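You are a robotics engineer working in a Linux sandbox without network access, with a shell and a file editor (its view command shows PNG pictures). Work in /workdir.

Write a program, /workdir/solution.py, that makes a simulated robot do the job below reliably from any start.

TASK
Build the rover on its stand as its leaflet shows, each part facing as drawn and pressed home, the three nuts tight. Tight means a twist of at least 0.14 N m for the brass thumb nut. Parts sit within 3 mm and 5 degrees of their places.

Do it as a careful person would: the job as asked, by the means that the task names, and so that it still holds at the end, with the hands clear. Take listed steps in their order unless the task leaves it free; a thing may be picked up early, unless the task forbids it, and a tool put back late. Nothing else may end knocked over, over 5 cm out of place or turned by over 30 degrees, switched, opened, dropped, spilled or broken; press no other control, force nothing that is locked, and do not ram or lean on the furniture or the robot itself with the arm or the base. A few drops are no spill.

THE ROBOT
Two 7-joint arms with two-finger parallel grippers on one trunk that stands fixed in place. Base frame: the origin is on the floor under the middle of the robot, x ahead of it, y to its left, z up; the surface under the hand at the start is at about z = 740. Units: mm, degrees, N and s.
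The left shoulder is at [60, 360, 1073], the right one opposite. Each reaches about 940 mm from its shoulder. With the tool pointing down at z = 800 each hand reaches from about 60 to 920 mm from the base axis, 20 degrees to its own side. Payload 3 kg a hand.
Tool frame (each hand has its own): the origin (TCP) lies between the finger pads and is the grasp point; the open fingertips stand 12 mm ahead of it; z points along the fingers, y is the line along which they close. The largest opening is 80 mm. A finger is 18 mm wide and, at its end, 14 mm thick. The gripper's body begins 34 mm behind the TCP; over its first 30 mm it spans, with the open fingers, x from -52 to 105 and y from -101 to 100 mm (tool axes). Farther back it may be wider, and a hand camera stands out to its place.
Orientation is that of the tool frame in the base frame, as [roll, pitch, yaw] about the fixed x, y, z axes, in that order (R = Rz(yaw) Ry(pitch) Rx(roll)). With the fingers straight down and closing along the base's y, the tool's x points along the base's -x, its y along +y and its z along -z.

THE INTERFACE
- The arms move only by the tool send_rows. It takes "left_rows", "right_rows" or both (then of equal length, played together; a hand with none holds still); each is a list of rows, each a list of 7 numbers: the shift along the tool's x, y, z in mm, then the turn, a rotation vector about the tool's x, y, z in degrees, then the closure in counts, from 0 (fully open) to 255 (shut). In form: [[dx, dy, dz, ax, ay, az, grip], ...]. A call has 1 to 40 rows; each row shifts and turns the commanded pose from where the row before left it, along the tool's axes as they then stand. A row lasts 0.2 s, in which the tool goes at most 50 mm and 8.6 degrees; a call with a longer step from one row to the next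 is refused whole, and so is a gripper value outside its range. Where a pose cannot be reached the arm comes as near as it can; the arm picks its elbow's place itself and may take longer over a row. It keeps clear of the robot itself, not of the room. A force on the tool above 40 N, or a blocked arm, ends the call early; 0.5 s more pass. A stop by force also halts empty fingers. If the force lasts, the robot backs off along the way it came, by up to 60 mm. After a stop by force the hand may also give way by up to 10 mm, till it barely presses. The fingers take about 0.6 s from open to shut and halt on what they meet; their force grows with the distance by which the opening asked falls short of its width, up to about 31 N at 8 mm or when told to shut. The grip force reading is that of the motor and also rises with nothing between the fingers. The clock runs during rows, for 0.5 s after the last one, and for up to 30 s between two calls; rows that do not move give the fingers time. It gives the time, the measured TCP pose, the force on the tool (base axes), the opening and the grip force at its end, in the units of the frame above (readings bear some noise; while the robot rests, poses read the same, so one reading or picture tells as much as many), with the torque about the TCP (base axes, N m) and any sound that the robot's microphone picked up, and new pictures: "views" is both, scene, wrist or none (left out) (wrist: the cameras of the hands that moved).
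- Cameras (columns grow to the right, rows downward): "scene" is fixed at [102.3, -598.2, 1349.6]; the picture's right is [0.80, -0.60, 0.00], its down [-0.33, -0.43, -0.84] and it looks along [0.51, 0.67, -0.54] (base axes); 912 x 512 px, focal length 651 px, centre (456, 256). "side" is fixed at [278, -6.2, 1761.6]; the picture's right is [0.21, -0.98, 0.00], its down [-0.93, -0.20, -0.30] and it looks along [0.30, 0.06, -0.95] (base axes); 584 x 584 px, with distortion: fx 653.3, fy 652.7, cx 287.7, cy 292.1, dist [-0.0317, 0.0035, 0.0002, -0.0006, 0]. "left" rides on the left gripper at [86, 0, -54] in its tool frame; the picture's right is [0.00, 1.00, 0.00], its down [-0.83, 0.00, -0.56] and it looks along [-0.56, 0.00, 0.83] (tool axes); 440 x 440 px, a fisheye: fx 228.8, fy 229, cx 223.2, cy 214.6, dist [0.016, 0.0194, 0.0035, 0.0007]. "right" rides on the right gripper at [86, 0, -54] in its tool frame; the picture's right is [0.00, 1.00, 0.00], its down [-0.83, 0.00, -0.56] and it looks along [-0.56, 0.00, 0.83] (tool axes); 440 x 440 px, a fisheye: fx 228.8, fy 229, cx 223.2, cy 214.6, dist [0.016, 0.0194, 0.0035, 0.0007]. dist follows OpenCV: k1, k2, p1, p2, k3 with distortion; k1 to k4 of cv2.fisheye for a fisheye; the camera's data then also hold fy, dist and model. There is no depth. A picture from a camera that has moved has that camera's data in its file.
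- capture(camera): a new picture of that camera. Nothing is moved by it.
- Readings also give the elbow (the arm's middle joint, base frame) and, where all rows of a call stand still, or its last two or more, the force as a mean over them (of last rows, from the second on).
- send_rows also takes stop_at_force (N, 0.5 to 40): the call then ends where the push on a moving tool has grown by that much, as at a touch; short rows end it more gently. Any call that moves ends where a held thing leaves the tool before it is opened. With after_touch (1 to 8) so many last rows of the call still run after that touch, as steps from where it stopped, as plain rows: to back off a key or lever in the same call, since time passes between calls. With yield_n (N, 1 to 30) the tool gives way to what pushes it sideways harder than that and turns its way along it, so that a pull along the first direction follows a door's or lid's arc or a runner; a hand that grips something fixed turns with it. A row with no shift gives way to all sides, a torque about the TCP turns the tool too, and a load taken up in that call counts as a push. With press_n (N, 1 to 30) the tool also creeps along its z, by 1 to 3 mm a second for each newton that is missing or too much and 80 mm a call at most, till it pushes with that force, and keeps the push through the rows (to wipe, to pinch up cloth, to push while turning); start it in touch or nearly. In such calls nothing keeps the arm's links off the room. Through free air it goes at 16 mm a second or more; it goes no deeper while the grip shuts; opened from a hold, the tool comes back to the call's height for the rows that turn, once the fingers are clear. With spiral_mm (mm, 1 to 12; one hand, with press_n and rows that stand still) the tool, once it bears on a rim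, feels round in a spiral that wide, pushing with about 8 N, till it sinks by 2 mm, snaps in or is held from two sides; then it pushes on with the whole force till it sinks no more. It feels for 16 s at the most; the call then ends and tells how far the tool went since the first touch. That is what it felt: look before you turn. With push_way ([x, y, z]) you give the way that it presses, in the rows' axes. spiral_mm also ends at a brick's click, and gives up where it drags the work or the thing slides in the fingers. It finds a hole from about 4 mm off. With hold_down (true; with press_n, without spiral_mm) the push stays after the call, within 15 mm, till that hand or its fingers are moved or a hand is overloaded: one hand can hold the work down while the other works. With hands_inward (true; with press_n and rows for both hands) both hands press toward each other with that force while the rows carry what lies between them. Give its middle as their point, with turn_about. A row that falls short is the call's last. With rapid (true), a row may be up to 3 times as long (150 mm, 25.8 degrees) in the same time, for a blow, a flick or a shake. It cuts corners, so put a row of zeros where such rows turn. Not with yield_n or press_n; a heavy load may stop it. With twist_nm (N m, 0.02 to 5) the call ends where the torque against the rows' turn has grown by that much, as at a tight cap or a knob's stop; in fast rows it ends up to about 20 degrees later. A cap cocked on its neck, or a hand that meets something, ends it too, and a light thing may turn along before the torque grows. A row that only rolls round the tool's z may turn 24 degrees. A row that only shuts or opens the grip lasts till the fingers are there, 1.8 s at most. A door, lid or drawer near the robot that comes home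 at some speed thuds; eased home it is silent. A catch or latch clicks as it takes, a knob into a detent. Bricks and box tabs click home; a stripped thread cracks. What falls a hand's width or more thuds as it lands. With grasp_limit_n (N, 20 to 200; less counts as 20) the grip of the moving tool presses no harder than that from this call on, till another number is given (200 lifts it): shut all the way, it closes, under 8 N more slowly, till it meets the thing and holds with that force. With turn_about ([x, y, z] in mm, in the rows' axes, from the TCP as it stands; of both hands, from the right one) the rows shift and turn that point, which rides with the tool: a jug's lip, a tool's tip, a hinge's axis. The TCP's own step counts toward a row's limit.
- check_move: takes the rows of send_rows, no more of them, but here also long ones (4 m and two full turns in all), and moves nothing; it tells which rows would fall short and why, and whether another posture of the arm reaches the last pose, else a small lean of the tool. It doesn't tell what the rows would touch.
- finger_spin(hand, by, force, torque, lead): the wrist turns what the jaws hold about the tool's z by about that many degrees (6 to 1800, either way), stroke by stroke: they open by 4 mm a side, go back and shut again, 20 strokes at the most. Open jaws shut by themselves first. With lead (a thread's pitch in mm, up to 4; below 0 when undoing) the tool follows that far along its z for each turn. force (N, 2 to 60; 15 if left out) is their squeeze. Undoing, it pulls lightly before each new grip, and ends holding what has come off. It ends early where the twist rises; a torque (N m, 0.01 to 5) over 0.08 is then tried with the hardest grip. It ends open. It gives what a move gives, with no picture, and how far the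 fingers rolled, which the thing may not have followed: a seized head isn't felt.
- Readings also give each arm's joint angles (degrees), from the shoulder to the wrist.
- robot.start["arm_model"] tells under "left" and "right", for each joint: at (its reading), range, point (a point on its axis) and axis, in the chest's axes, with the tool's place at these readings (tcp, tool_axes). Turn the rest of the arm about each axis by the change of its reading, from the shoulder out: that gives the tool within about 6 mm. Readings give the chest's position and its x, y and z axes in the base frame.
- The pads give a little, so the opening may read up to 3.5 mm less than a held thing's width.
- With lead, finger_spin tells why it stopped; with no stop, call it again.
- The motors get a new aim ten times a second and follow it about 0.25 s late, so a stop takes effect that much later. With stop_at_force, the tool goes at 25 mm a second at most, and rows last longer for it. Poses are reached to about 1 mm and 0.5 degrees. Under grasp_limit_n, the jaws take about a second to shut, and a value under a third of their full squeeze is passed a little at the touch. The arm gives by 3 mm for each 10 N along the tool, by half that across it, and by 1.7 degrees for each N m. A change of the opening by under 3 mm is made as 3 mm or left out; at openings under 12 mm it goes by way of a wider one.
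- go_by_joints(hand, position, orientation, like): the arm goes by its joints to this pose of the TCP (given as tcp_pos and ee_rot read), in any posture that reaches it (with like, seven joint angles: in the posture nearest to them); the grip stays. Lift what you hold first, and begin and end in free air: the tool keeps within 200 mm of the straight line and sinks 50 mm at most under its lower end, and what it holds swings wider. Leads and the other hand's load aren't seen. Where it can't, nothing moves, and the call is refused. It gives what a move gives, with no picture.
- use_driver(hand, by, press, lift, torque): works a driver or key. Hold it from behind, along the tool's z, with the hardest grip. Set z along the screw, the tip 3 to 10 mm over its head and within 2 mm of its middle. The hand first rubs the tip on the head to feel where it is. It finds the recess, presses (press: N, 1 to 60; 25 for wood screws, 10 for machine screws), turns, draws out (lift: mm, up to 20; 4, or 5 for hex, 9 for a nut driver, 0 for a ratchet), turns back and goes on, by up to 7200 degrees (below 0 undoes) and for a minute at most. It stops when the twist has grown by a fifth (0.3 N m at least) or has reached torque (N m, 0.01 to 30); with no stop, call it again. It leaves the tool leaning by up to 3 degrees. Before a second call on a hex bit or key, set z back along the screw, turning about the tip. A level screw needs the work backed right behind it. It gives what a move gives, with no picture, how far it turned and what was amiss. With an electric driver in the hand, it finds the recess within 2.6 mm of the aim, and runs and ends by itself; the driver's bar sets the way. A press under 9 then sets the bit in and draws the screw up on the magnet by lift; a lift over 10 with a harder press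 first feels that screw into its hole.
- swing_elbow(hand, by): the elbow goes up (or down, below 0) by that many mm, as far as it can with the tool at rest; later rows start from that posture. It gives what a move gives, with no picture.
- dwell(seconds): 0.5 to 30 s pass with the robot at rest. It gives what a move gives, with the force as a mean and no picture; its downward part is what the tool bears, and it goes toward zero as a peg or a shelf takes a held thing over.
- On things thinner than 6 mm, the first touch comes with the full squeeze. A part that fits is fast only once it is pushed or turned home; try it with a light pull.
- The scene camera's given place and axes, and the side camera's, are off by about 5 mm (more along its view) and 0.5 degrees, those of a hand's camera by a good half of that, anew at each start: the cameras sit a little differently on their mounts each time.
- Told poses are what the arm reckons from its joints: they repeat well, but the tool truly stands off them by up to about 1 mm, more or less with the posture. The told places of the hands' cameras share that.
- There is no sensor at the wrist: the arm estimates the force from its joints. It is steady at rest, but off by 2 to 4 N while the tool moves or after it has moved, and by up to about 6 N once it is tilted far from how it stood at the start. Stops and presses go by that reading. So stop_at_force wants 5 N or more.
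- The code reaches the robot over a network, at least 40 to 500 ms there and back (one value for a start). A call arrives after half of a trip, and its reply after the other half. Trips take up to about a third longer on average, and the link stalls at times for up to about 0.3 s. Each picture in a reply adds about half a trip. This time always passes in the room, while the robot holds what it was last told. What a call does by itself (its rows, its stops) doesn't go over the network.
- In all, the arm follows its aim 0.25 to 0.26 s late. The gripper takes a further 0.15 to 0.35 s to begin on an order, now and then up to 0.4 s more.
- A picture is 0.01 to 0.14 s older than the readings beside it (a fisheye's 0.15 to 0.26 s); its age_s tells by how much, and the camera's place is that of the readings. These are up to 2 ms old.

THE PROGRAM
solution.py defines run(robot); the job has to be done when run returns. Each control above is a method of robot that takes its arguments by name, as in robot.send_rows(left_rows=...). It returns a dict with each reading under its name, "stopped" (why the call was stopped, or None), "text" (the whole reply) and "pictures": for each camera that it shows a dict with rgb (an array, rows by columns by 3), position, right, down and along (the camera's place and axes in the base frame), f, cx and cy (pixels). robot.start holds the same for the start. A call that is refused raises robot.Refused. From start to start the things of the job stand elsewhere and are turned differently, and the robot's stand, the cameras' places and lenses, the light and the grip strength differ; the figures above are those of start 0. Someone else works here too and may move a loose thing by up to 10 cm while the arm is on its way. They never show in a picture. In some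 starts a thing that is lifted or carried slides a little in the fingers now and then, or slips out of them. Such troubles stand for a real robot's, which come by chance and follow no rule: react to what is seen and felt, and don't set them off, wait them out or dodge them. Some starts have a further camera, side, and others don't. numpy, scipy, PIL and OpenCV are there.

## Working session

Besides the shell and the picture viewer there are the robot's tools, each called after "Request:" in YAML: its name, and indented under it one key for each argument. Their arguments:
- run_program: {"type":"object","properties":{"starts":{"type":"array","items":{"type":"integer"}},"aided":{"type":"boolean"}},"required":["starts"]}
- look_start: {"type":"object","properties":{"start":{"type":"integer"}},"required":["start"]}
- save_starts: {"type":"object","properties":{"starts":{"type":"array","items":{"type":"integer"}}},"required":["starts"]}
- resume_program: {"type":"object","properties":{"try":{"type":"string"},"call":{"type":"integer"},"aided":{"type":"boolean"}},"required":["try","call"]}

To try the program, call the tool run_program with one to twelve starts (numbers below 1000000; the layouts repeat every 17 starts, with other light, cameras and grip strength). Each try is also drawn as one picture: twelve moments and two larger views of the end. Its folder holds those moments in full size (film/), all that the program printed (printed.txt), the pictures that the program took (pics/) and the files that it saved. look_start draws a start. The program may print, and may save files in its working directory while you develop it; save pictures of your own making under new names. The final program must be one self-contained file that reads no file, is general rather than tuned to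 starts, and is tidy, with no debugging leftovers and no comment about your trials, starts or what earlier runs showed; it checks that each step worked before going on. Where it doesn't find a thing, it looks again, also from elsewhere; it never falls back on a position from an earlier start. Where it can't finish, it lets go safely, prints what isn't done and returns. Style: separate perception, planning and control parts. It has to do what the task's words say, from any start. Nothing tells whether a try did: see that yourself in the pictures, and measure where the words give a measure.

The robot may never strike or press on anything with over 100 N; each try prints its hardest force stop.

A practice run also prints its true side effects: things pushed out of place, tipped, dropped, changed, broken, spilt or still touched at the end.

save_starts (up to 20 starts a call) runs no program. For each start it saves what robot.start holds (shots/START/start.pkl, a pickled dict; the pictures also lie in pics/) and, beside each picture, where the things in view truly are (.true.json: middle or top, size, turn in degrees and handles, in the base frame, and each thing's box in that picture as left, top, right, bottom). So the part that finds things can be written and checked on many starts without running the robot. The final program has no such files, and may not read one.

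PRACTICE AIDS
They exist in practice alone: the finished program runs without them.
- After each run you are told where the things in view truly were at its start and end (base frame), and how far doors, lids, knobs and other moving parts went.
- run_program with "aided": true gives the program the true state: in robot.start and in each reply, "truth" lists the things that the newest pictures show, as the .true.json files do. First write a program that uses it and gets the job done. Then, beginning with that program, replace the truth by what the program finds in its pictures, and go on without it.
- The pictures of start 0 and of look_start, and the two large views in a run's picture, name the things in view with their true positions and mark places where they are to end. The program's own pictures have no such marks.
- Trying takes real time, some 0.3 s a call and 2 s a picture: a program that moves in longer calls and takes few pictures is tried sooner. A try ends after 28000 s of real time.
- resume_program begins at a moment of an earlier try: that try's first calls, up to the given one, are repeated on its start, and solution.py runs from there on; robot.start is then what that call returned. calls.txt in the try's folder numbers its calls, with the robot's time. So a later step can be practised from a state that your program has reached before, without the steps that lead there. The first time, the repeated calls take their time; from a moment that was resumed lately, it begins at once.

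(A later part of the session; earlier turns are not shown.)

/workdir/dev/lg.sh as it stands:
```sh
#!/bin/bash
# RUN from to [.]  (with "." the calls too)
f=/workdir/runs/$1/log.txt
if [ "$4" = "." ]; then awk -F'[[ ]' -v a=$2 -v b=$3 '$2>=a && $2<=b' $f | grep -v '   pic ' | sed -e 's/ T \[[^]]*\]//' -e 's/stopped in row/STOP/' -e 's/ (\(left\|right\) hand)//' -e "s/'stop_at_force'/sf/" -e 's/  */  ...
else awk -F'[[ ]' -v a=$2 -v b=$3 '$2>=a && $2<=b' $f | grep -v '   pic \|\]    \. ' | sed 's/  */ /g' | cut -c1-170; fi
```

```bash
cd /workdir && dev/lg.sh 011_start103 70 81 . 160; dev/lg.sh 011_start103 342 385 . 150 | grep -v 'rover\|in hand'
```

```text
[70 t=112] . l n=2 [643.1 -20.8 803.5] yaw=90 err=0.3/0.6 w=12.5 F [ 1.1 0.3 -0.1] q [ 33 49 0 84 5 52 -61] 
[71 t=113] . l n=6 {sf: 7} [643.5 -20.8 800.4] yaw=90 err=12.8/0.6 w=12.5 F [1.2 0.5 1. ] q [ 33 49 0 84 5 52 -61] STOP 4: touch
[71 t=113] felt front battery 10.62
[72 t=119] . l n=3 {'press_n': 14, 'spiral_mm': 3.5} [641.8 -22.2 791.4] yaw=89 err=9.3/0.8 w=12.5 F [0.5 0.3 1.7] q [ 33 50 0 84 4 51 -61] STOP 3: it sank and 
[72 t=119] spiral front battery 1.62 lateral [-1.6 -1.4 1.6] False
[73 t=120] . l n=3 [641.8 -22.3 791.3] yaw=89 err=5.0/0.1 w=12.5 F [-4. 3.1 11.8] q [ 32 50 0 84 4 51 -61] 
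[74 t=122] . l n=3 [641.9 -22.4 791. ] yaw=89 err=8.4/0.2 w=12.5 F [-7.8 5.6 19.2] q [ 32 50 0 84 4 51 -61] 
[75 t=122] . l n=2 [641.8 -22.4 790.9] yaw=89 err=10.9/0.4 w=12.5 F [-6.6 4.3 22.1] q [ 32 50 0 84 4 51 -61] 
[76 t=124] . l n=3 [641.4 -22.5 787.6] yaw=89 err=10.7/0.6 w=12.5 F [-3.1 1.5 20.2] q [ 32 50 0 85 4 50 -61] heard: snap
[77 t=125] . l n=4 [641.5 -22.5 787.7] yaw=89 err=0.1/0.2 w=12.5 F [-0.9 1.1 4.5] q [ 32 50 0 84 4 51 -61] 
[77 t=125] pressed front battery -2.09 True
[78 t=126] . l n=2 [641.6 -22.4 787.1] yaw=89 err=0.6/0.3 w=18.7 F [0.6 1. 2.7] q [ 33 50 0 84 4 51 -61] 
[79 t=128] . l n=5 [641.8 -23.1 846.8] yaw=89 err=1.1/0.3 w=18.7 F [-0.4 1. -1.2] q [ 32 44 0 85 3 56 -60] 
[80 t=129] . l n=1 [641.8 -23.3 846.7] yaw=89 err=1.3/0.3 w=18.7 F [-0.4 0.9 -1. ] q [ 32 44 0 85 3 56 -60] 
[81 t=129] seat front battery 0.98 [-1.6 -0.5 0.2 -3.2 3.9 -2.2] rover [ 0.1 0.1 0. -0. -0.1 0.4]
[81 t=129] DONE front battery True True
[81 t=129] ===== rear battery
[342 t=482] . l n=2 [738.3 -20.7 829.8] yaw=150 err=0.7/0.4 w=20.6 F [ 0.7 0.4 -0.9] q [32 60 -4 60 4 60 -2] 
[343 t=483] . l n=2 [738.2 -19.6 829.5] yaw=150 err=0.4/0.3 w=20.6 F [-0.3 0. -0.9] q [32 61 -4 59 4 60 -2] 
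[344 t=485] . l n=5 {sf: 7} [738.1 -19.8 825.5] yaw=150 err=8.3/0.3 w=20.6 F [ 0.4 0. -0.6] q [32 61 -4 59 4 60 -2] STOP 4: touch
[344 t=485] felt rear nut 6.41
[345 t=487] . l n=9 [738.3 -20. 825.4] yaw=90 err=1.9/0.1 w=20.6 F [-2.1 0.2 3.2] q [ 26 61 6 59 -6 60 -59] 
[346 t=488] . l n=2 [739.1 -18.9 824.4] yaw=90 err=0.5/0.1 w=25.7 F [0.3 0.1 0.4] q [ 26 61 6 59 -6 60 -59] 
[347 t=490] . l n=5 [739.1 -18.8 884. ] yaw=90 err=0.4/0.1 w=25.7 F [ 0.7 0.1 -2. ] q [ 25 56 6 60 -6 64 -59] 
[347 t=490] stroke 2.53 right 0 20 240
[348 t=491] . l n=1 [739. -19. 883.8] yaw=90 err=0.3/0.1 w=25.7 F [ 0.8 -0.1 -2.1] q [ 25 56 6 60 -6 64 -59] 
[350 t=494] . l n=7 [ 737.1 -18.3 1079.4] yaw=90 err=10.8/0.2 w=25.7 F [0.8 0.3 0.2] q [ 28 58 6 28 -5 95 -60] 
[350 t=494] SETBACK the arm fell short
[351 t=498] . l n=15 [ 367.1 498.6 1079.9] yaw=-165 err=3.3/0.5 w=25.7 F [ 0.2 -2. -0.1] q [ -6 -41 -16 153 -11 66 1] 
[352 t=499] . l n=3 [ 367.2 497.9 1010.4] yaw=-165 err=3.5/0.2 w=25.7 F [-0.4 -1.4 0.4] q [ -7 -35 -18 160 -13 54 1] 
[353 t=500] . l n=2 [ 367.2 498. 1010.5] yaw=-165 err=3.4/0.2 w=25.7 F [-0.2 -1.3 0.2] q [ -7 -36 -18 160 -13 54 1] 
[354 t=501] . l n=2 [ 370. 500.7 1010.6] yaw=-165 err=0.9/0.2 w=25.7 F [ 0.1 -1.3 0.5] q [ -7 -35 -18 160 -13 54 1] 
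[354 t=501] take nut [ 665.1 -132.4 740. ] right cost 0.4 tilt -6 skew 0 width 21.6 pick 0.1 open 38 place 0.2 [565. 32. 11. -85.] [668. 53. 7. -84.]
[355 t=502] . r n=3 [ 369.5 -500. 1089.6] yaw=165 err=0.7/0.3 w=38.2 F [-1.3 1.2 -0.7] q [-25 -39 0 152 0 67 -10] 
[356 t=506] . r n=14 [ 663.4 -131.2 1089.4] yaw=-84 err=2.9/0.4 w=38.2 F [ 0.4 -1. 1.7] q [ 7 16 14 96 2 68 -76] 
[357 t=508] . r n=10 [ 664.3 -132.4 819. ] yaw=-84 err=1.5/0.2 w=38.2 F [0.4 0.2 1.7] q [ 8 37 12 106 -2 36 -76] 
[358 t=509] . r n=2 [ 663.9 -132.5 818.7] yaw=-84 err=1.8/0.1 w=38.2 F [1.2 0.4 1.6] q [ 8 37 12 106 -2 36 -76] 
[359 t=510] . r n=2 [ 665.1 -133.4 819.7] yaw=-84 err=0.2/0.1 w=38.2 F [-0.2 0.3 0.5] q [ 8 37 12 106 -2 36 -76] 
[360 t=511] . r n=1 [ 665.1 -133.3 819.7] yaw=-84 err=0.2/0.1 w=38.2 F [-0.1 0.3 0.6] q [ 8 37 12 106 -2 36 -76] 
[361 t=511] confirm nut 0.98 [-0.4 1.1 -0. ]
[362 t=514] . r n=12 {sf: 7} [ 665. -132.8 759.8] yaw=-84 err=0.6/0.1 w=38.2 F [-0.5 -1.2 1.1] q [ 9 44 11 104 -4 31 -76] 
[363 t=515] . r n=1 [ 664.9 -132.9 759.4] yaw=-84 err=0.7/0.1 w=38.2 F [-0.4 -1.2 0.9] q [ 9 44 11 104 -4 31 -76] 
[364 t=515] confirm nut 0.99 [-0.5 1.1 0. ]
[365 t=517] . r n=2 [ 664.9 -132.8 759.4] yaw=-84 err=0.6/0.1 w=20.4 F [-0.5 -1.3 1. ] q [ 9 44 11 104 -4 31 -76] 
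[366 t=518] . r n=1 [ 664.9 -132.8 759.4] yaw=-84 err=0.6/0.1 w=20.4 F [-0.4 -1.3 0.9] q [ 9 44 11 104 -4 31 -76] 
[368 t=519] . r n=3 [ 664.9 -132.9 794.7] yaw=-84 err=0.7/0.1 w=20.4 F [0.1 0.2 1.4] q [ 8 40 12 106 -3 34 -76] 
[369 t=521] . r n=3 [ 664.6 -132.6 861.4] yaw=-84 err=0.6/0.1 w=20.4 F [-1.4 -0.7 0.4] q [ 7 33 14 107 -2 40 -76] 
[370 t=522] . r n=3 [738. -24.3 862.1] yaw=-75 err=1.2/0.5 w=20.4 F [-1.9 -0.2 2. ] q [ 15 52 14 71 -7 57 -77] 
[371 t=522] . r n=1 [737.6 -23.4 841.5] yaw=-74 err=0.6/0.4 w=20.4 F [ 1.6 -2.8 0.2] q [ 16 54 14 71 -7 55 -78] 
[372 t=523] . r n=1 [737.6 -23.5 841.4] yaw=-74 err=0.6/0.4 w=20.4 F [ 1.4 -2.8 0.1] q [ 16 54 14 71 -7 55 -78] 
[373 t=523] slide [-0.1 0.7 1.6 0. 2.9 0.3] score 0.97 1.00 width 20.40 20.40
[374 t=525] . r n=1 [736.5 -21.6 841.9] yaw=-74 err=0.7/0.4 w=20.4 F [ 1.8 -2.7 0.3] q [ 16 54 14 71 -7 55 -77] 
[375 t=526] . r n=2 [737.2 -21.5 841.4] yaw=-74 err=11.3/0.4 w=20.4 F [-5.2 -5.7 17.4] q [ 16 54 14 71 -7 54 -77] 
[376 t=527] . r n=8 {sf: 7} [737.5 -21.6 840.8] yaw=-74 err=23.2/0.1 w=20.4 F [ 0.9 -2.2 0.8] q [ 16 54 14 72 -7 54 -77] STOP 2: touch
[376 t=527] felt rear nut 21.20
[377 t=544] . r n=3 {'press_n': 8, 'spiral_mm': 3.5} [737.8 -18.4 840.6] yaw=-75 err=3.2/0.6 w=20.4 F [-5.4 -1.1 5.9] q [ 16 55 15 71 -8 55 -76] 
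[377 t=544] spiral rear nut 21.00 lateral [ 0.8 3.5 21. ] False
[378 t=545] . r n=1 {sf: 9} [737.8 -18.5 840.6] yaw=-75 err=1.0/0.5 w=20.4 F [-5.1 -0.5 4.8] q [ 16 55 15 71 -8 55 -77] 
[379 t=546] . r n=1 [737.8 -18.5 840.6] yaw=-75 err=1.0/0.5 w=20.4 F [-4.9 -0.6 4.8] q [ 16 55 15 71 -8 55 -77] 
[380 t=546] slide [ 1.3 0.4 0.7 -0. -9.9 -0. ] score 0.96 1.00 width 20.40 20.40
[380 t=546] replanned hold 0.17 0.21
[381 t=547] . r n=1 {sf: 9} [737.9 -18.6 840.6] yaw=-75 err=2.0/0.5 w=20.4 F [-4.4 -0.1 3.1] q [ 16 55 15 71 -8 55 -77] 
[382 t=548] . r n=1 [737.9 -18.6 840.6] yaw=-75 err=2.0/0.5 w=20.4 F [-4.3 -0.1 3.3] q [ 16 55 15 71 -8 55 -77] 
[383 t=548] slide [ 1. 0.8 1.6 0.1 -6.4 -0.4] score 0.95 1.00 width 20.40 20.40
[384 t=550] . r n=3 [736.6 -19.4 841.2] yaw=-89 err=1.1/0.6 w=20.4 F [0.4 2.5 5. ] q [ 23 56 7 66 -11 60 -58] 
[385 t=551] . r n=2 [737. -20.2 840.7] yaw=-89 err=10.1/0.7 w=20.4 F [-8.5 -2.9 22.3] q [ 22 56 8 67 -11 60 -59] 
```

```bash
cd /workdir && for s in 102 105 107 108 110 113; do echo == $s; grep 'stock sleeve\|take sleeve\|confirm sleeve\|SETBACK' runs/011_start$s/log.txt | sed 's/  */ /g; s/ cost.*//' | awk '/sleeve/{c=1} c' | cut -c1-170 | tail -n +1 | grep -v 'fell short' | awk 'NR<=22' | tr '\n' '|' | sed 's/ t=[0-9]*//g; s/confirm sleeve/c/g; s/take sleeve/T/g; s/SETBACK the/X/g; s/ 740. //g'; echo; done
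```

```text
== 102
[41] stock sleeve [(0.84, [548.0, 172.0], 12), (0.79, [619.0, -193.0], -12), (0.74, [422.0, 349.0], 3), (0.72, [524.0, 16.0], 0), (0.65, [449.0, 222.0], -5)]|[193] T [547.6 171.7] right|[200] c 0.81 [ 0.4 -0.4 0. ]|[203] c 0.63 [1. 1.9 0. ]|[204] X part isn't between the fingers|[204] T [548.2 171.3] right|[206] c 0.82 [-0. 0.1 -0. ]|[209] c 0.62 [1. 1.7 0. ]|[210] X part isn't between the fingers|[210] T [548.1 171.5] right|[212] c 0.83 [ 0.1 -0. -0. ]|[215] c 0.67 [ 1.1 2.3 -0. ]|[236] T [ 619.2 -193.3] right|[242] c 0.81 [-0.4 1.3 -0. ]|[245] c 0.72 [0.3 1.8 0. ]|[268] T [524.4 16.3] left|[273] c 0.90 [0.9 0.5 0. ]|[276] c 0.89 [ 1. -1.1 0. ]|
== 105
[45] stock sleeve [(0.84, [724.0, -154.0], -12), (0.73, [593.0, -91.0], -5), (0.73, [498.0, 122.0], 1), (0.66, [540.0, -134.0], 2), (0.63, [498.0, 193.0], -5)]|[238] T [ 723.6 -154.1] right|[242] c 0.80 [-0.3 -0.4 0. ]|[245] c 0.75 [-0.7 1.7 0. ]|[270] T [593.3 -91.] left|[277] c 0.86 [-0.4 0.7 0. ]|[280] c 0.88 [ 0.3 -1. -0. ]|[304] T [498.1 121.6] right|[309] c 0.70 [-9. -0.1 -0. ]|[309] X part has moved|[309] T [489.1 121.4] right|[312] c 0.71 [-2.5 5.2 0. ]|[312] X part has moved|[312] T [486.6 126.5] right|[315] c 0.71 [ 2.7 -4.5 0. ]|[315] X part has moved|[315] T [489.4 122.] right|[318] c 0.72 [-2.9 4.5 0. ]|[318] X part has moved|[318] T [486.3 126.5] right|[321] c 0.72 [ 2.5 -1. -0. ]|[324] c 0.78 [-0.7 -3.4 0. ]|
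== 107
[44] stock sleeve [(0.81, [794.0, -159.0], -14), (0.77, [634.0, 37.0], 12), (0.68, [498.0, 122.0], 4), (0.21, [473.0, 36.0], 3), (0.0, [489.0, 274.0], 0)]|[182] X part isn't where it was|[246] X part slipped out of the fingers|[294] X part doesn't go in|[331] T [634. 36.8] right|[335] c 0.79 [ 0.9 -1.9 0. ]|[338] c 0.80 [ 1.6 2.4 -0. ]|[360] T [ 794.2 -158.8] right|[364] c 0.84 [-0.6 0.5 -0. ]|[367] c 0.89 [-1. 1.2 0. ]|[385] T [497.9 121.5] right|[390] c 0.69 [-7.9 0.3 -0. ]|[390] X part has moved|[390] T [490. 121.3] right|[393] c 0.73 [-1.7 5.4 0. ]|[393] X part has moved|[393] T [488. 126.6] right|[396] c 0.72 [0.3 1. 0. ]|[399] c 0.68 [-0.5 -0.2 -0. ]|[402] X fingers didn't close on the part|[413] stock sleeve [(0.7, [638.0, -55.0], 1), (0.67, [489.0, 321.0], -5), (0.65, [489.0, 273.0], 2)]|[416] T [638.2 -54.9] right|
== 108
[42] stock sleeve [(0.8, [609.0, -167.0], -7), (0.79, [536.0, -214.0], -15), (0.77, [802.0, 18.0], 7), (0.73, [421.0, -319.0], 12), (0.67, [449.0, 122.0], 6)]|[53] X part slipped out of the fingers|[226] T [ 608.5 -166.5] right|[230] c 0.86 [ 1.1 0. -0. ]|[233] c 0.90 [0.9 0.6 0. ]|[258] T [ 536.3 -214.1] left|[263] c 0.86 [0.7 0.3 0. ]|[266] c 0.85 [ 0.2 0.2 -0. ]|[285] T [ 420.6 -318.5] left|[289] c 0.56 [-5.2 7.2 -0. ]|[289] X part isn't where it was|[295] T [801.7 18.3] right|[302] c 0.85 [-1.5 1.1 -0. ]|[305] c 0.93 [ 0.1 -0.3 0. ]|[340] X part slipped out of the fingers|[625] SETBACK no way to take the part|[642] SETBACK no way to take the part|[651] SETBACK no way to take the part|[660] SETBACK no way to take the part|[669] SETBACK no way to take the part|[679] SETBACK no way to take the part|[688] SETBACK no way to take the part|
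== 110
[43] stock sleeve [(0.83, [616.0, 141.0], 5), (0.79, [788.0, -67.0], 4), (0.74, [422.0, 350.0], 3), (0.67, [449.0, 221.0], -10)]|[218] T [616.3 141.] left|[223] c 0.87 [ 0.1 -0.2 0. ]|[226] c 0.86 [ 0.5 -0.4 -0. ]|[247] T [787.7 -66.8] right|[254] c 0.77 [-0.3 0.4 0. ]|[257] c 0.88 [ 1.8 -0.6 0. ]|[281] T [422.1 350.4] right|[283] T [422.1 350.4] right|[289] c 0.52 [-4.3 -0.9 -0. ]|[289] X part isn't where it was|[344] stock sleeve [(0.69, [500.0, 322.0], 6), (0.67, [447.0, 284.0], 2), (0.64, [597.0, -396.0], 3)]|[344] T [499.7 322.] left|[347] c 0.88 [ 0.2 0.3 -0. ]|[350] c 0.88 [0.8 0. 0. ]|
== 113
[41] stock sleeve [(0.76, [512.0, -295.0], -8), (0.74, [518.0, 176.0], 6), (0.71, [424.0, -318.0], 11), (0.63, [462.0, 95.0], -6), (0.49, [421.0, 31.0], 4)]|[201] T [518.2 176.] right|[208] c 0.80 [ 0.2 0.1 -0. ]|[211] c 0.78 [-0.6 0.2 0. ]|[232] T [ 511.8 -294.6] right|[236] c 0.86 [-0.2 0.4 0. ]|[239] c 0.89 [0.3 0.3 0. ]|[262] T [ 424.3 -318.] left|[264] T [ 424.3 -318.] left|[270] c 0.62 [-7.4 7.7 0. ]|[270] X part isn't where it was|[324] stock sleeve [(0.67, [599.0, -493.0], -1), (0.64, [449.0, 201.0], 1), (0.0, [422.0, 247.0], 0)]|[324] T [ 598.7 -492.9] right|[328] c 0.72 [-0.2 -6.5 -0. ]|[328] X part has moved|[328] T [ 598.4 -499.5] right|[332] c 0.69 [ 0.9 -1.3 0. ]|[336] SETBACK something is in the way of the hand|[336] T [ 599.3 -500.8] right|[340] c 0.69 [-1.5 -1.4 0. ]|[344] SETBACK something is in the way of the hand|[344] T [ 597.8 -502.2] right|
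```

```bash
cd /workdir && ls -la . src dev && wc -l src/*.py && cat src/a_geometry.py src/b_shapes.py
```

```text
.:
total 140
drwxr-xr-x  9 agent agent  4096 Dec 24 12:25 .
drwxr-xr-x 22 root  root   4096 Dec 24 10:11 ..
drwxr-xr-x  3 agent agent  4096 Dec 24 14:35 dev
drwxr-xr-x  2 agent agent  4096 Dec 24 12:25 old
drwxr-xr-x  2 agent agent  4096 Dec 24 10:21 pics
drwxr-xr-x 41 agent agent  4096 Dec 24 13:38 runs
drwxr-xr-x 19 agent agent  4096 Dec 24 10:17 shots
-rw-r--r--  1 agent agent 98480 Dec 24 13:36 solution.py
drwxr-xr-x  2 agent agent  4096 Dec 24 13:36 src
drwxr-xr-x  3 agent agent  4096 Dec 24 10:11 start0

dev:
total 5020
drwxr-xr-x 3 agent agent    4096 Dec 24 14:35 .
drwxr-xr-x 9 agent agent    4096 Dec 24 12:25 ..
drwxr-xr-x 2 agent agent    4096 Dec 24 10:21 __pycache__
-rw-r--r-- 1 agent agent    2467 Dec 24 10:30 ba0.py
-rw-r--r-- 1 agent agent     544 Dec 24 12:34 build.py
-rw-r--r-- 1 agent agent     176 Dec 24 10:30 cal0.npy
-rw-r--r-- 1 agent agent    4613 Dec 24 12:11 cal8.pkl
-rw-r--r-- 1 agent agent    3107 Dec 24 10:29 camlib.py
-rw-r--r-- 1 agent agent    1165 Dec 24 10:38 chassis.pkl
-rw-r--r-- 1 agent agent    1169 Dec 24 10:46 chassis2.pkl
-rw-r--r-- 1 agent agent    1129 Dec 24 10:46 chassis3.pkl
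-rw-r--r-- 1 agent agent 4884139 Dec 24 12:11 colours.pkl
-rw-r--r-- 1 agent agent    1349 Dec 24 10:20 ctl0.py
-rw-r--r-- 1 agent agent    2138 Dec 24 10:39 ctl1.py
-rw-r--r-- 1 agent agent     443 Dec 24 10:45 fit2.py
-rw-r--r-- 1 agent agent    2120 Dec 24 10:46 fit3.py
-rw-r--r-- 1 agent agent    2916 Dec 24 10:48 fit4.py
-rw-r--r-- 1 agent agent    1969 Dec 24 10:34 fit_chassis.py
-rw-r--r-- 1 agent agent    4342 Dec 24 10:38 fit_parts.py
-rw-r--r-- 1 agent agent     760 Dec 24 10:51 lay.py
-rw-r--r-- 1 agent agent   43615 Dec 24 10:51 layouts.pkl
-rwxr-xr-x 1 agent agent     518 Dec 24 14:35 lg.sh
-rw-r--r-- 1 agent agent    2317 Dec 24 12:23 lib.py
-rw-r--r-- 1 agent agent     400 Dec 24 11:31 logview.py
-rw-r--r-- 1 agent agent     756 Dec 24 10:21 mont.py
-rw-r--r-- 1 agent agent    1073 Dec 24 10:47 o1.py
-rw-r--r-- 1 agent agent     954 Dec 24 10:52 o2.py
-rw-r--r-- 1 agent agent    5937 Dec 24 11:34 shapes0.py
-rw-r--r-- 1 agent agent     569 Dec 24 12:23 t_bench.py
-rw-r--r-- 1 agent agent    1199 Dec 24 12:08 t_cal.py
-rw-r--r-- 1 agent agent     529 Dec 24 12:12 t_cls.py
-rw-r--r-- 1 agent agent    1547 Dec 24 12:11 t_col.py
-rw-r--r-- 1 agent agent     861 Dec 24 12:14 t_dbg.py
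-rw-r--r-- 1 agent agent    1489 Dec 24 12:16 t_find.py
-rw-r--r-- 1 agent agent    1065 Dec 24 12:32 t_pick.py
-rw-r--r-- 1 agent agent    2407 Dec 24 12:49 t_plan.py
-rw-r--r-- 1 agent agent    1038 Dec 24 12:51 t_seat.py
-rw-r--r-- 1 agent agent    1003 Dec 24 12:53 t_stock.py
-rw-r--r-- 1 agent agent     698 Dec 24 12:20 t_w.py
-rw-r--r-- 1 agent agent    3196 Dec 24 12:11 true8_12.pkl
-rw-r--r-- 1 agent agent    3196 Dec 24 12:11 true8_13.pkl
-rw-r--r-- 1 agent agent    3196 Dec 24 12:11 true8_14.pkl
-rw-r--r-- 1 agent agent    3196 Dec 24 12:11 true8_2.pkl
-rw-r--r-- 1 agent agent    3196 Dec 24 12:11 true8_22.pkl
-rw-r--r-- 1 agent agent    3196 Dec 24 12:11 true8_4.pkl
-rw-r--r-- 1 agent agent    3196 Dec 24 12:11 true8_7.pkl
-rw-r--r-- 1 agent agent    3196 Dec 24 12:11 true8_8.pkl
-rw-r--r-- 1 agent agent    3196 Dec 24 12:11 true8_9.pkl
-rw-r--r-- 1 agent agent    1874 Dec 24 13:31 vw.py
-rw-r--r-- 1 agent agent    1866 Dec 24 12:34 x_probe.py

src:
total 124
drwxr-xr-x 2 agent agent  4096 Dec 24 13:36 .
drwxr-xr-x 9 agent agent  4096 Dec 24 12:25 ..
-rw-r--r-- 1 agent agent  2584 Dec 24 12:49 a_geometry.py
-rw-r--r-- 1 agent agent 11156 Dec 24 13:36 b_shapes.py
-rw-r--r-- 1 agent agent 11038 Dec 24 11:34 c_render.py
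-rw-r--r-- 1 agent agent  6555 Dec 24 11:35 d_fit.py
-rw-r--r-- 1 agent agent 11886 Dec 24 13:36 e_find.py
-rw-r--r-- 1 agent agent  8269 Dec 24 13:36 e_work.py
-rw-r--r-- 1 agent agent 17490 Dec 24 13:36 f_plan.py
-rw-r--r-- 1 agent agent  5829 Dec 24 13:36 g_arm.py
-rw-r--r-- 1 agent agent 22271 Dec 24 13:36 h_job.py
-rw-r--r-- 1 agent agent  1386 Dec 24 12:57 z_dev.py
  110 src/a_geometry.py
  223 src/b_shapes.py
  201 src/c_render.py
  130 src/d_fit.py
  206 src/e_find.py
  143 src/e_work.py
  323 src/f_plan.py
  121 src/g_arm.py
  452 src/h_job.py
   22 src/z_dev.py
 1931 total
import functools
import itertools
import math

import cv2
import numpy as np
from scipy.ndimage import maximum_filter1d, minimum_filter1d
from scipy.spatial.transform import Rotation

# ----------------------------------------------------------------------------
# Geometry.  A pose is a 4 x 4 matrix; lengths are in mm, angles in degrees.
# ----------------------------------------------------------------------------

UP = np.array([0.0, 0.0, 1.0])


def shift(x=0.0, y=0.0, z=0.0):
    pose = np.eye(4)
    pose[:3, 3] = x, y, z
    return pose


def turn(x=0.0, y=0.0, z=0.0):
    """The pose that turns by a rotation vector."""
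    pose = np.eye(4)
    pose[:3, :3] = cv2.Rodrigues(np.radians([float(x), float(y), float(z)]))[0]
    return pose


def nudge(step):
    """The pose for six numbers: a shift and a rotation vector."""
    pose = turn(*step[3:6])
    pose[:3, 3] = step[:3]
    return pose


def six(pose):
    """The inverse of nudge."""
    return np.r_[pose[:3, 3], Rotation.from_matrix(pose[:3, :3]).as_rotvec(degrees=True)]


def inverse(pose):
    out = np.eye(4)
    out[:3, :3] = pose[:3, :3].T
    out[:3, 3] = -pose[:3, 3] @ pose[:3, :3]
    return out


def carry(pose, points):
    return np.asarray(points, float) @ pose[:3, :3].T + pose[:3, 3]


def placed(pose, position):
    """The same orientation at another position."""
    out = pose.copy()
    out[:3, 3] = position
    return out


def moved(pose, vector):
    return placed(pose, pose[:3, 3] + vector)


def raised(pose, height):
    return moved(pose, height * UP)


def spun(pose, point, angle):
    """A pose turned about the upright line through a point."""
    return shift(*point) @ turn(z=angle) @ shift(*-np.asarray(point)) @ pose


def apart(a, b):
    """The distance and the angle between two poses."""
    way = six(inverse(a) @ b)
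    return length(way[:3]), length(way[3:])


def heading(vector):
    return math.degrees(math.atan2(vector[1], vector[0]))


def wrap(angle):
    return (angle + 180.0) % 360.0 - 180.0


def length(vector):
    return float(np.linalg.norm(vector))


def dot(a, b):
    """The scalar product along the last axis, which is kept."""
    return (a * b).sum(-1, keepdims=True)


def unit(vectors):
    return vectors / np.sqrt(dot(vectors, vectors) + 1e-18)


def across(vectors, axis):
    """What is left of vectors without their share along a unit axis."""
    return vectors - dot(vectors, axis) * axis


def angle_between(a, b):
    return np.degrees(np.arccos(np.clip(dot(unit(a), unit(b))[..., 0], -1, 1)))


def first(pair):
    return pair[0]
# ----------------------------------------------------------------------------
# The kit.  Shapes are lists of solids.  A part's frame has its origin in the
# middle of its underside and the axes of the rover: x to the rear, z up.
# ----------------------------------------------------------------------------

# Colours as multiples of the colour of the bench.
COLOURS = dict(
    bench=(1, 1, 1), vague=(1, 1, 1), plate=(1.15, .98, 1.08), tab=(1.35, 1.12, 1.2), black=(.33, .28, .32),
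    white=(1.5, 1.28, 1.36), yellow=(1.62, 1.14, .35), blue=(.48, .68, 1.28), red=(1.15, .33, .31), orange=(1.65, .75, .33),
    green=(.62, 1.02, .56), board=(.33, .65, .49), teal=(.27, .65, .72), purple=(.72, .42, .87), brass=(1.25, .85, .32),
    steel=(1.08, .94, 1), finger=(1.1, .98, 1.1), hole=(.36, .32, .32))
MATERIALS = list(COLOURS)
VAGUE = MATERIALS.index("vague")


class Solid:
    """A box, or a cylinder along its own z."""

    def __init__(self, material, pose, half, round_=False):
        self.material, self.pose, self.half, self.round = MATERIALS.index(material), pose, np.array(half, float), round_


def about(middle, size):
    return middle - size / 2, middle + size / 2


def box(material, x, y, z):
    low, high = np.sort([x, y, z]).T
    return Solid(material, shift(*(low + high) / 2), (high - low) / 2)


def rod(material, radius, x, y, z):
    """A cylinder along that one of x, y, z which is given as a span."""
    axis = [isinstance(value, tuple) for value in (x, y, z)].index(True)
    pose = shift(np.mean(x), np.mean(y), np.mean(z)) @ (turn(y=90), turn(x=90), turn())[axis]
    return Solid(material, pose, (radius, radius, np.ptp((x, y, z)[axis]) / 2), True)


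def socket(material, x, y, inner, wall, z):
    return ([box(material, about(x + s * (inner[0] + wall) / 2, wall), about(y, inner[1] + 2 * wall), z) for s in (-1, 1)]
            + [box(material, about(x, inner[0]), about(y + s * (inner[1] + wall) / 2, wall), z) for s in (-1, 1)])


def slab(material, x, y, z):
    """A plate whose rounded corners are left out of any comparison."""
    return [box(material, x, y, z)] + [rod("vague", 2.5, a, b, (z[0], z[1] + 0.1))
                                       for a in (x[0] + 1, x[1] - 1) for b in (y[0] + 1, y[1] - 1)]


STUDS = ((58, 0), (-24, 41), (-24, -41))
STUD_TOP = 37.8
BENCH_TOP = 740.0
CHASSIS_HEIGHT = 30.0
CRADLE_HEIGHT = 31.0


def chassis_shape():
    shape = slab("plate", (-80, 80), (-51, 51), (-3, 0)) + socket("black", -69, 0, (10.7, 22.8), 2.6, (0, 6.2))
    for x in (-40, -8):
        shape += [box("black", about(x, 20.7), about(0, 52.7), (0, 2.1)), box("white", about(x + 1, 3), about(12, 6), (0, 2.3)),
                  box("white", about(x, 8), about(-12, 2), (0, 2.3)), box("white", about(x, 2), about(-12, 8), (0, 2.3))]
        for s, colour in ((1, "black"), (-1, "red")):
            shape.append(box(colour, about(x, 13.7), about(s * 27.3, 3.2), (0, 12.7)))
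            shape += [box("black", about(x + t * 9, 2.9), about(s * 17.5, 6.7), (0, 9.2)) for t in (-1, 1)]
    for s, colour in ((1, "yellow"), (-1, "blue")):
        shape += socket(colour, 44, s * 38, (64.3, 19.4), 3.4, (0, 5.2))
    return shape + [rod("steel", 2.7, x, y, (0, STUD_TOP)) for x, y in STUDS]


def stand_shape():
    """The stand has the frame of a chassis that sits in the middle of it."""
    shape = [box("tab", about(82.5, 4.6), about(0, 40), (-25, 2.6)), box("tab", (-100, 100), about(0, 111.4), (-28, -25))]
    for s in (-1, 1):
        shape.append(box("tab", about(-82.5, 4.6), about(s * 32, 24), (-25, 2.6)))
        shape += [box("tab", about(x, 20), about(s * 53.8, 4.6), (-25, 2.6)) for x in (-55, 15)]
    return shape


def battery_shape():
    return [rod("green", 7, 0, (-10.8, 25), 7), rod("red", 7, 0, (-23.8, -10.8), 7),
            rod("steel", 2.3, 0, (-25, -23.8), 7), rod("steel", 5, 0, (25, 25.2), 7)]


def motor_shape(colour, side):
    can = rod("steel", 1, (-28.5, -12), 0, 11)
    can.half[:2] = 9.5, 8.5
    return [box(colour, (-4, 32), about(0, 19), (0, 22)), box(colour, (-12, -4), about(0, 18.5), (0, 20)), can,
            box("black", (-32, -28.5), about(0, 15), about(11, 20)),
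            rod("tab", 3.6, 20.2, (side * 9, side * 16.3), 12), rod("tab", 2.3, 20.2, (side * 16.3, side * 27.5), 12)]


def bumper_shape():
    return [box("orange", about(0, 13.6), about(0, 55.6), (7.6, 17)), box("black", about(0, 10), about(0, 22), (0, 7.6)),
            box("orange", (-13.9, -11.4), about(0, 75.3), (8.5, 16.8))] + [
                rod("steel", 2.3, (-11.4, -6.8), y, 12.3) for y in (-20, 20)]


def sleeve_shape():
    return [rod("white", 7.1, 0, 0, (0, 28)), rod("hole", 3.2, 0, 0, (-0.1, 28.1))]


def deck_shape():
    shape = slab("board", (-56, 56), (-50, 50), (0, 2.2)) + socket("teal", -44, 0, (10, 22.1), 3.3, (2.2, 8.5))
    shape += socket("red", 12, 33, (22.1, 10), 3.3, (2.2, 8.5)) + socket("purple", 12, -33, (22.1, 10), 3.3, (2.2, 8.5))
    shape += [box("black", about(-3.8, 20), about(0, 20), (2.2, 20.3)), box("black", about(20, 12), about(0, 12), (2.2, 3.7))]
    return shape + [rod("plate", 3.4, x - 16, y, (-0.05, 2.25)) for x, y in STUDS]


def nut_shape():
    return [rod("brass", 10.8, 0, 0, (5.3, 15.5)), rod("brass", 6.9, 0, 0, (0, 5.3))]


def module_shape(colour, can, post):
    return [box(colour, about(0, 33.7), about(0, 21.8), (7.4, 10)), box("black", about(0, 22), about(0, 10), (0, 7.4)),
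            box("steel", about(can[0], can[1]), about(0, can[2]), (10, can[3])), rod("black", post[1], post[0], 0, (10, post[2]))]


def sensor_shape():
    shape = [box("teal", (4.4, 7), about(0, 43.4), (7.6, 28)), box("black", about(1.4, 10), about(0, 22), (0, 7.6))]
    for y in (-13.1, 13.1):
        shape += [rod("steel", 7.8, (-6.4, 4.4), y, 18.3), rod("hole", 6.5, (-6.5, -6.4), y, 18.3)]
    return shape


def wheel_shape():
    """The wheel's origin is its centre; the hub faces -y."""
    return [rod("black", 27.8, 0, about(0, 17.6), 0), rod("white", 20.8, 0, about(0, 18), 0),
            rod("orange", 7, 0, (-9.8, 0), 0), rod("hole", 1.2, 0, (0, 9.1), 0)]


def cradle_shape():
    """The cradle has the frame of the wheel that stands in it."""
    return [box("plate", (-36, 36), (-14, 14), (-31, -28))] + [
        box("plate", (s * 15, s * 24), (-14, 14), (-28, -21)) for s in (-1, 1)]


def finger_shape(width):
    shape = []
    for s in (-1, 1):
        near, pad, back = s * width / 2, s * (width / 2 + 8.5), s * (width / 2 + 14)
        shape += [box("black", (-9, 9), (near, pad), (-6, 12)), box("finger", (-9, 9), (pad, back), (-6, 12)),
                  Solid("finger", shift(0, near + s * 16, -13) @ turn(x=s * 30), (10, 3.5, 10)),
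                  box("finger", (-10.5, 10.5), (near + s * 13, near + s * 25), (-36, -22))]
    return shape


HAND = [box("finger", (-16, 16), (-95, 95), (-38, -34)), box("finger", (-19.5, 19.5), (-100, 100), (-58, -38)),
        box("finger", (-26, 26), (-104, 104), (-110, -58)), box("black", (-52, 26), (-18, 18), (-85, -47)),
        box("black", (68, 105), (-15, 15), (-74, -37)), box("black", (28, 86), (-10, 10), (-100, -58)),
        box("finger", (-55, 55), (-55, 55), (-260, -100))]
SHAPES = {
    "chassis": chassis_shape(), "stand": stand_shape(), "battery": battery_shape(), "bumper": bumper_shape(), "sleeve": sleeve_shape(),
    "yellow motor": motor_shape("yellow", 1), "blue motor": motor_shape("blue", -1), "deck": deck_shape(),
    "nut": nut_shape(), "sensor": sensor_shape(), "wheel": wheel_shape(), "cradle": cradle_shape(),
    "cradled wheel": wheel_shape() + cradle_shape(),
    "radio": module_shape("purple", (-3.5, 16.6, 17.6, 18), (12, 2.1, 39.5)),
    "driver": module_shape("red", (-4.5, 15, 18, 20.2), (10.5, 4.3, 20.2))}
ROUND = {"battery": 1, "wheel": 1, "sleeve": 2, "nut": 2}


def stands_on_end(kind, pose):
    """Whether a part looks the same when it is turned about the upright."""
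    return kind in ROUND and abs(pose[2, ROUND[kind]]) > 0.99


def surface(shape, spacing):
    """Points all over a shape."""
    clouds = []
    for solid in shape:
        if solid.material != VAGUE:
            axes = [np.linspace(-1, 1, int(2 * half / spacing) + 2) for half in solid.half]
            points = np.vstack([np.stack(np.meshgrid(*axes[:k], (-1, 1), *axes[k + 1:]), -1).reshape(-1, 3) for k in range(3)])
            if solid.round:
                points[:, :2] *= (np.abs(points[:, :2]).max(1) / (np.hypot(points[:, 0], points[:, 1]) + 1e-9))[:, None]
            clouds.append(carry(solid.pose, points * solid.half))
    return np.vstack(clouds).astype(np.float32)


@functools.lru_cache(maxsize=None)
def cloud(kind, spacing):
    return surface(SHAPES[kind], spacing)


class Step:
    """One part of the leaflet: its seat in the chassis's frame, and the way that it goes in.

    It can first touch at the distance entry from its seat; nearer than inside it has found its socket."""

    def __init__(self, name, kind, seat, entry, inside, snaps=False, way=(0, 0, -1)):
        self.name, self.kind, self.seat, self.entry, self.inside = name, kind, seat, entry, inside
        self.snaps, self.way = snaps, np.array(way, float)


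STUD_NAMES = "rear", "left", "right"
STEPS = [
    Step("front battery", "battery", shift(-40, 0, 2.1), 11, 5.5, True),
    Step("rear battery", "battery", shift(-8, 0, 2.1), 11, 5.5, True),
    Step("bumper", "bumper", shift(-68.5, 0, 0.3), 6.5, 3.8, True),
    Step("yellow motor", "yellow motor", shift(44, 38, 0), 5.5, 3.2, True),
    Step("blue motor", "blue motor", shift(44, -38, 0), 5.5, 3.2, True),
    *(Step(name + " sleeve", "sleeve", shift(*stud), STUD_TOP, 1.5) for name, stud in zip(STUD_NAMES, STUDS)),
    Step("deck", "deck", shift(16, 0, 28), 10, 2.2),
    *(Step(name + " nut", "nut", shift(*stud, 30.2), 8, 8) for name, stud in zip(STUD_NAMES, STUDS)),
    Step("sensor", "sensor", shift(-29.4, 0, 30.6), 6.5, 3.8, True),
    Step("driver module", "driver", shift(28, 33, 30.6), 6.5, 3.8, True),
    Step("radio module", "radio", shift(28, -33, 30.6), 6.5, 3.8, True),
    Step("left wheel", "wheel", shift(64, 62, 11.5) @ turn(z=180), 12, 6, True, (0, -1, 0)),
    Step("right wheel", "wheel", shift(64, -62, 11.5), 12, 6, True, (0, 1, 0))]

# Where the fingers may hold each part: the middle of the pinch, the yaw of the tool, the width between the fingers,
# and how far the fingertips may reach past the middle, best first.
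PINCHES = {
    "battery": [((0, 0, 7), 90, 14, (3.5, 2.3, 1.2))],
    "bumper": [((1.5, 0, 12.3), 0, 55.6, (5, 3))],
    "yellow motor": [((2, 0, 14), 0, 19, (6, 3.5))],
    "blue motor": [((2, 0, 14), 0, 19, (6, 3.5))],
    "sleeve": [((0, 0, 20), 0, 14.2, (6, 3))],
    "deck": [((-3.8, 0, 14), 90, 20, (5.5, 3.5)), ((-3.8, 0, 14), 0, 20, (4, 2))],
    "nut": [((0, 0, 10.4), 0, 21.6, (2.8, 1.5, 0))],
    "sensor": [((0.3, 0, 19), 90, 13.4, (5.5, 3)), ((5.7, 0, 23), 0, 43.4, (4, 2))],
    "driver": [((0, 0, 8.7), 90, 33.7, (4.5, 2.5)), ((3.5, 0, 8.7), 0, 21.8, (4.5, 2.5))],
    "radio": [((0, 0, 8.7), 90, 33.7, (4.5, 2.5)), ((3.5, 0, 8.7), 0, 21.8, (4.5, 2.5))],
    "wheel": [((0, -2, 0), 90, 55.6, (6.5, 4)), ((0, -5, 0), 90, 55.6, (5, 2.5))]}
```

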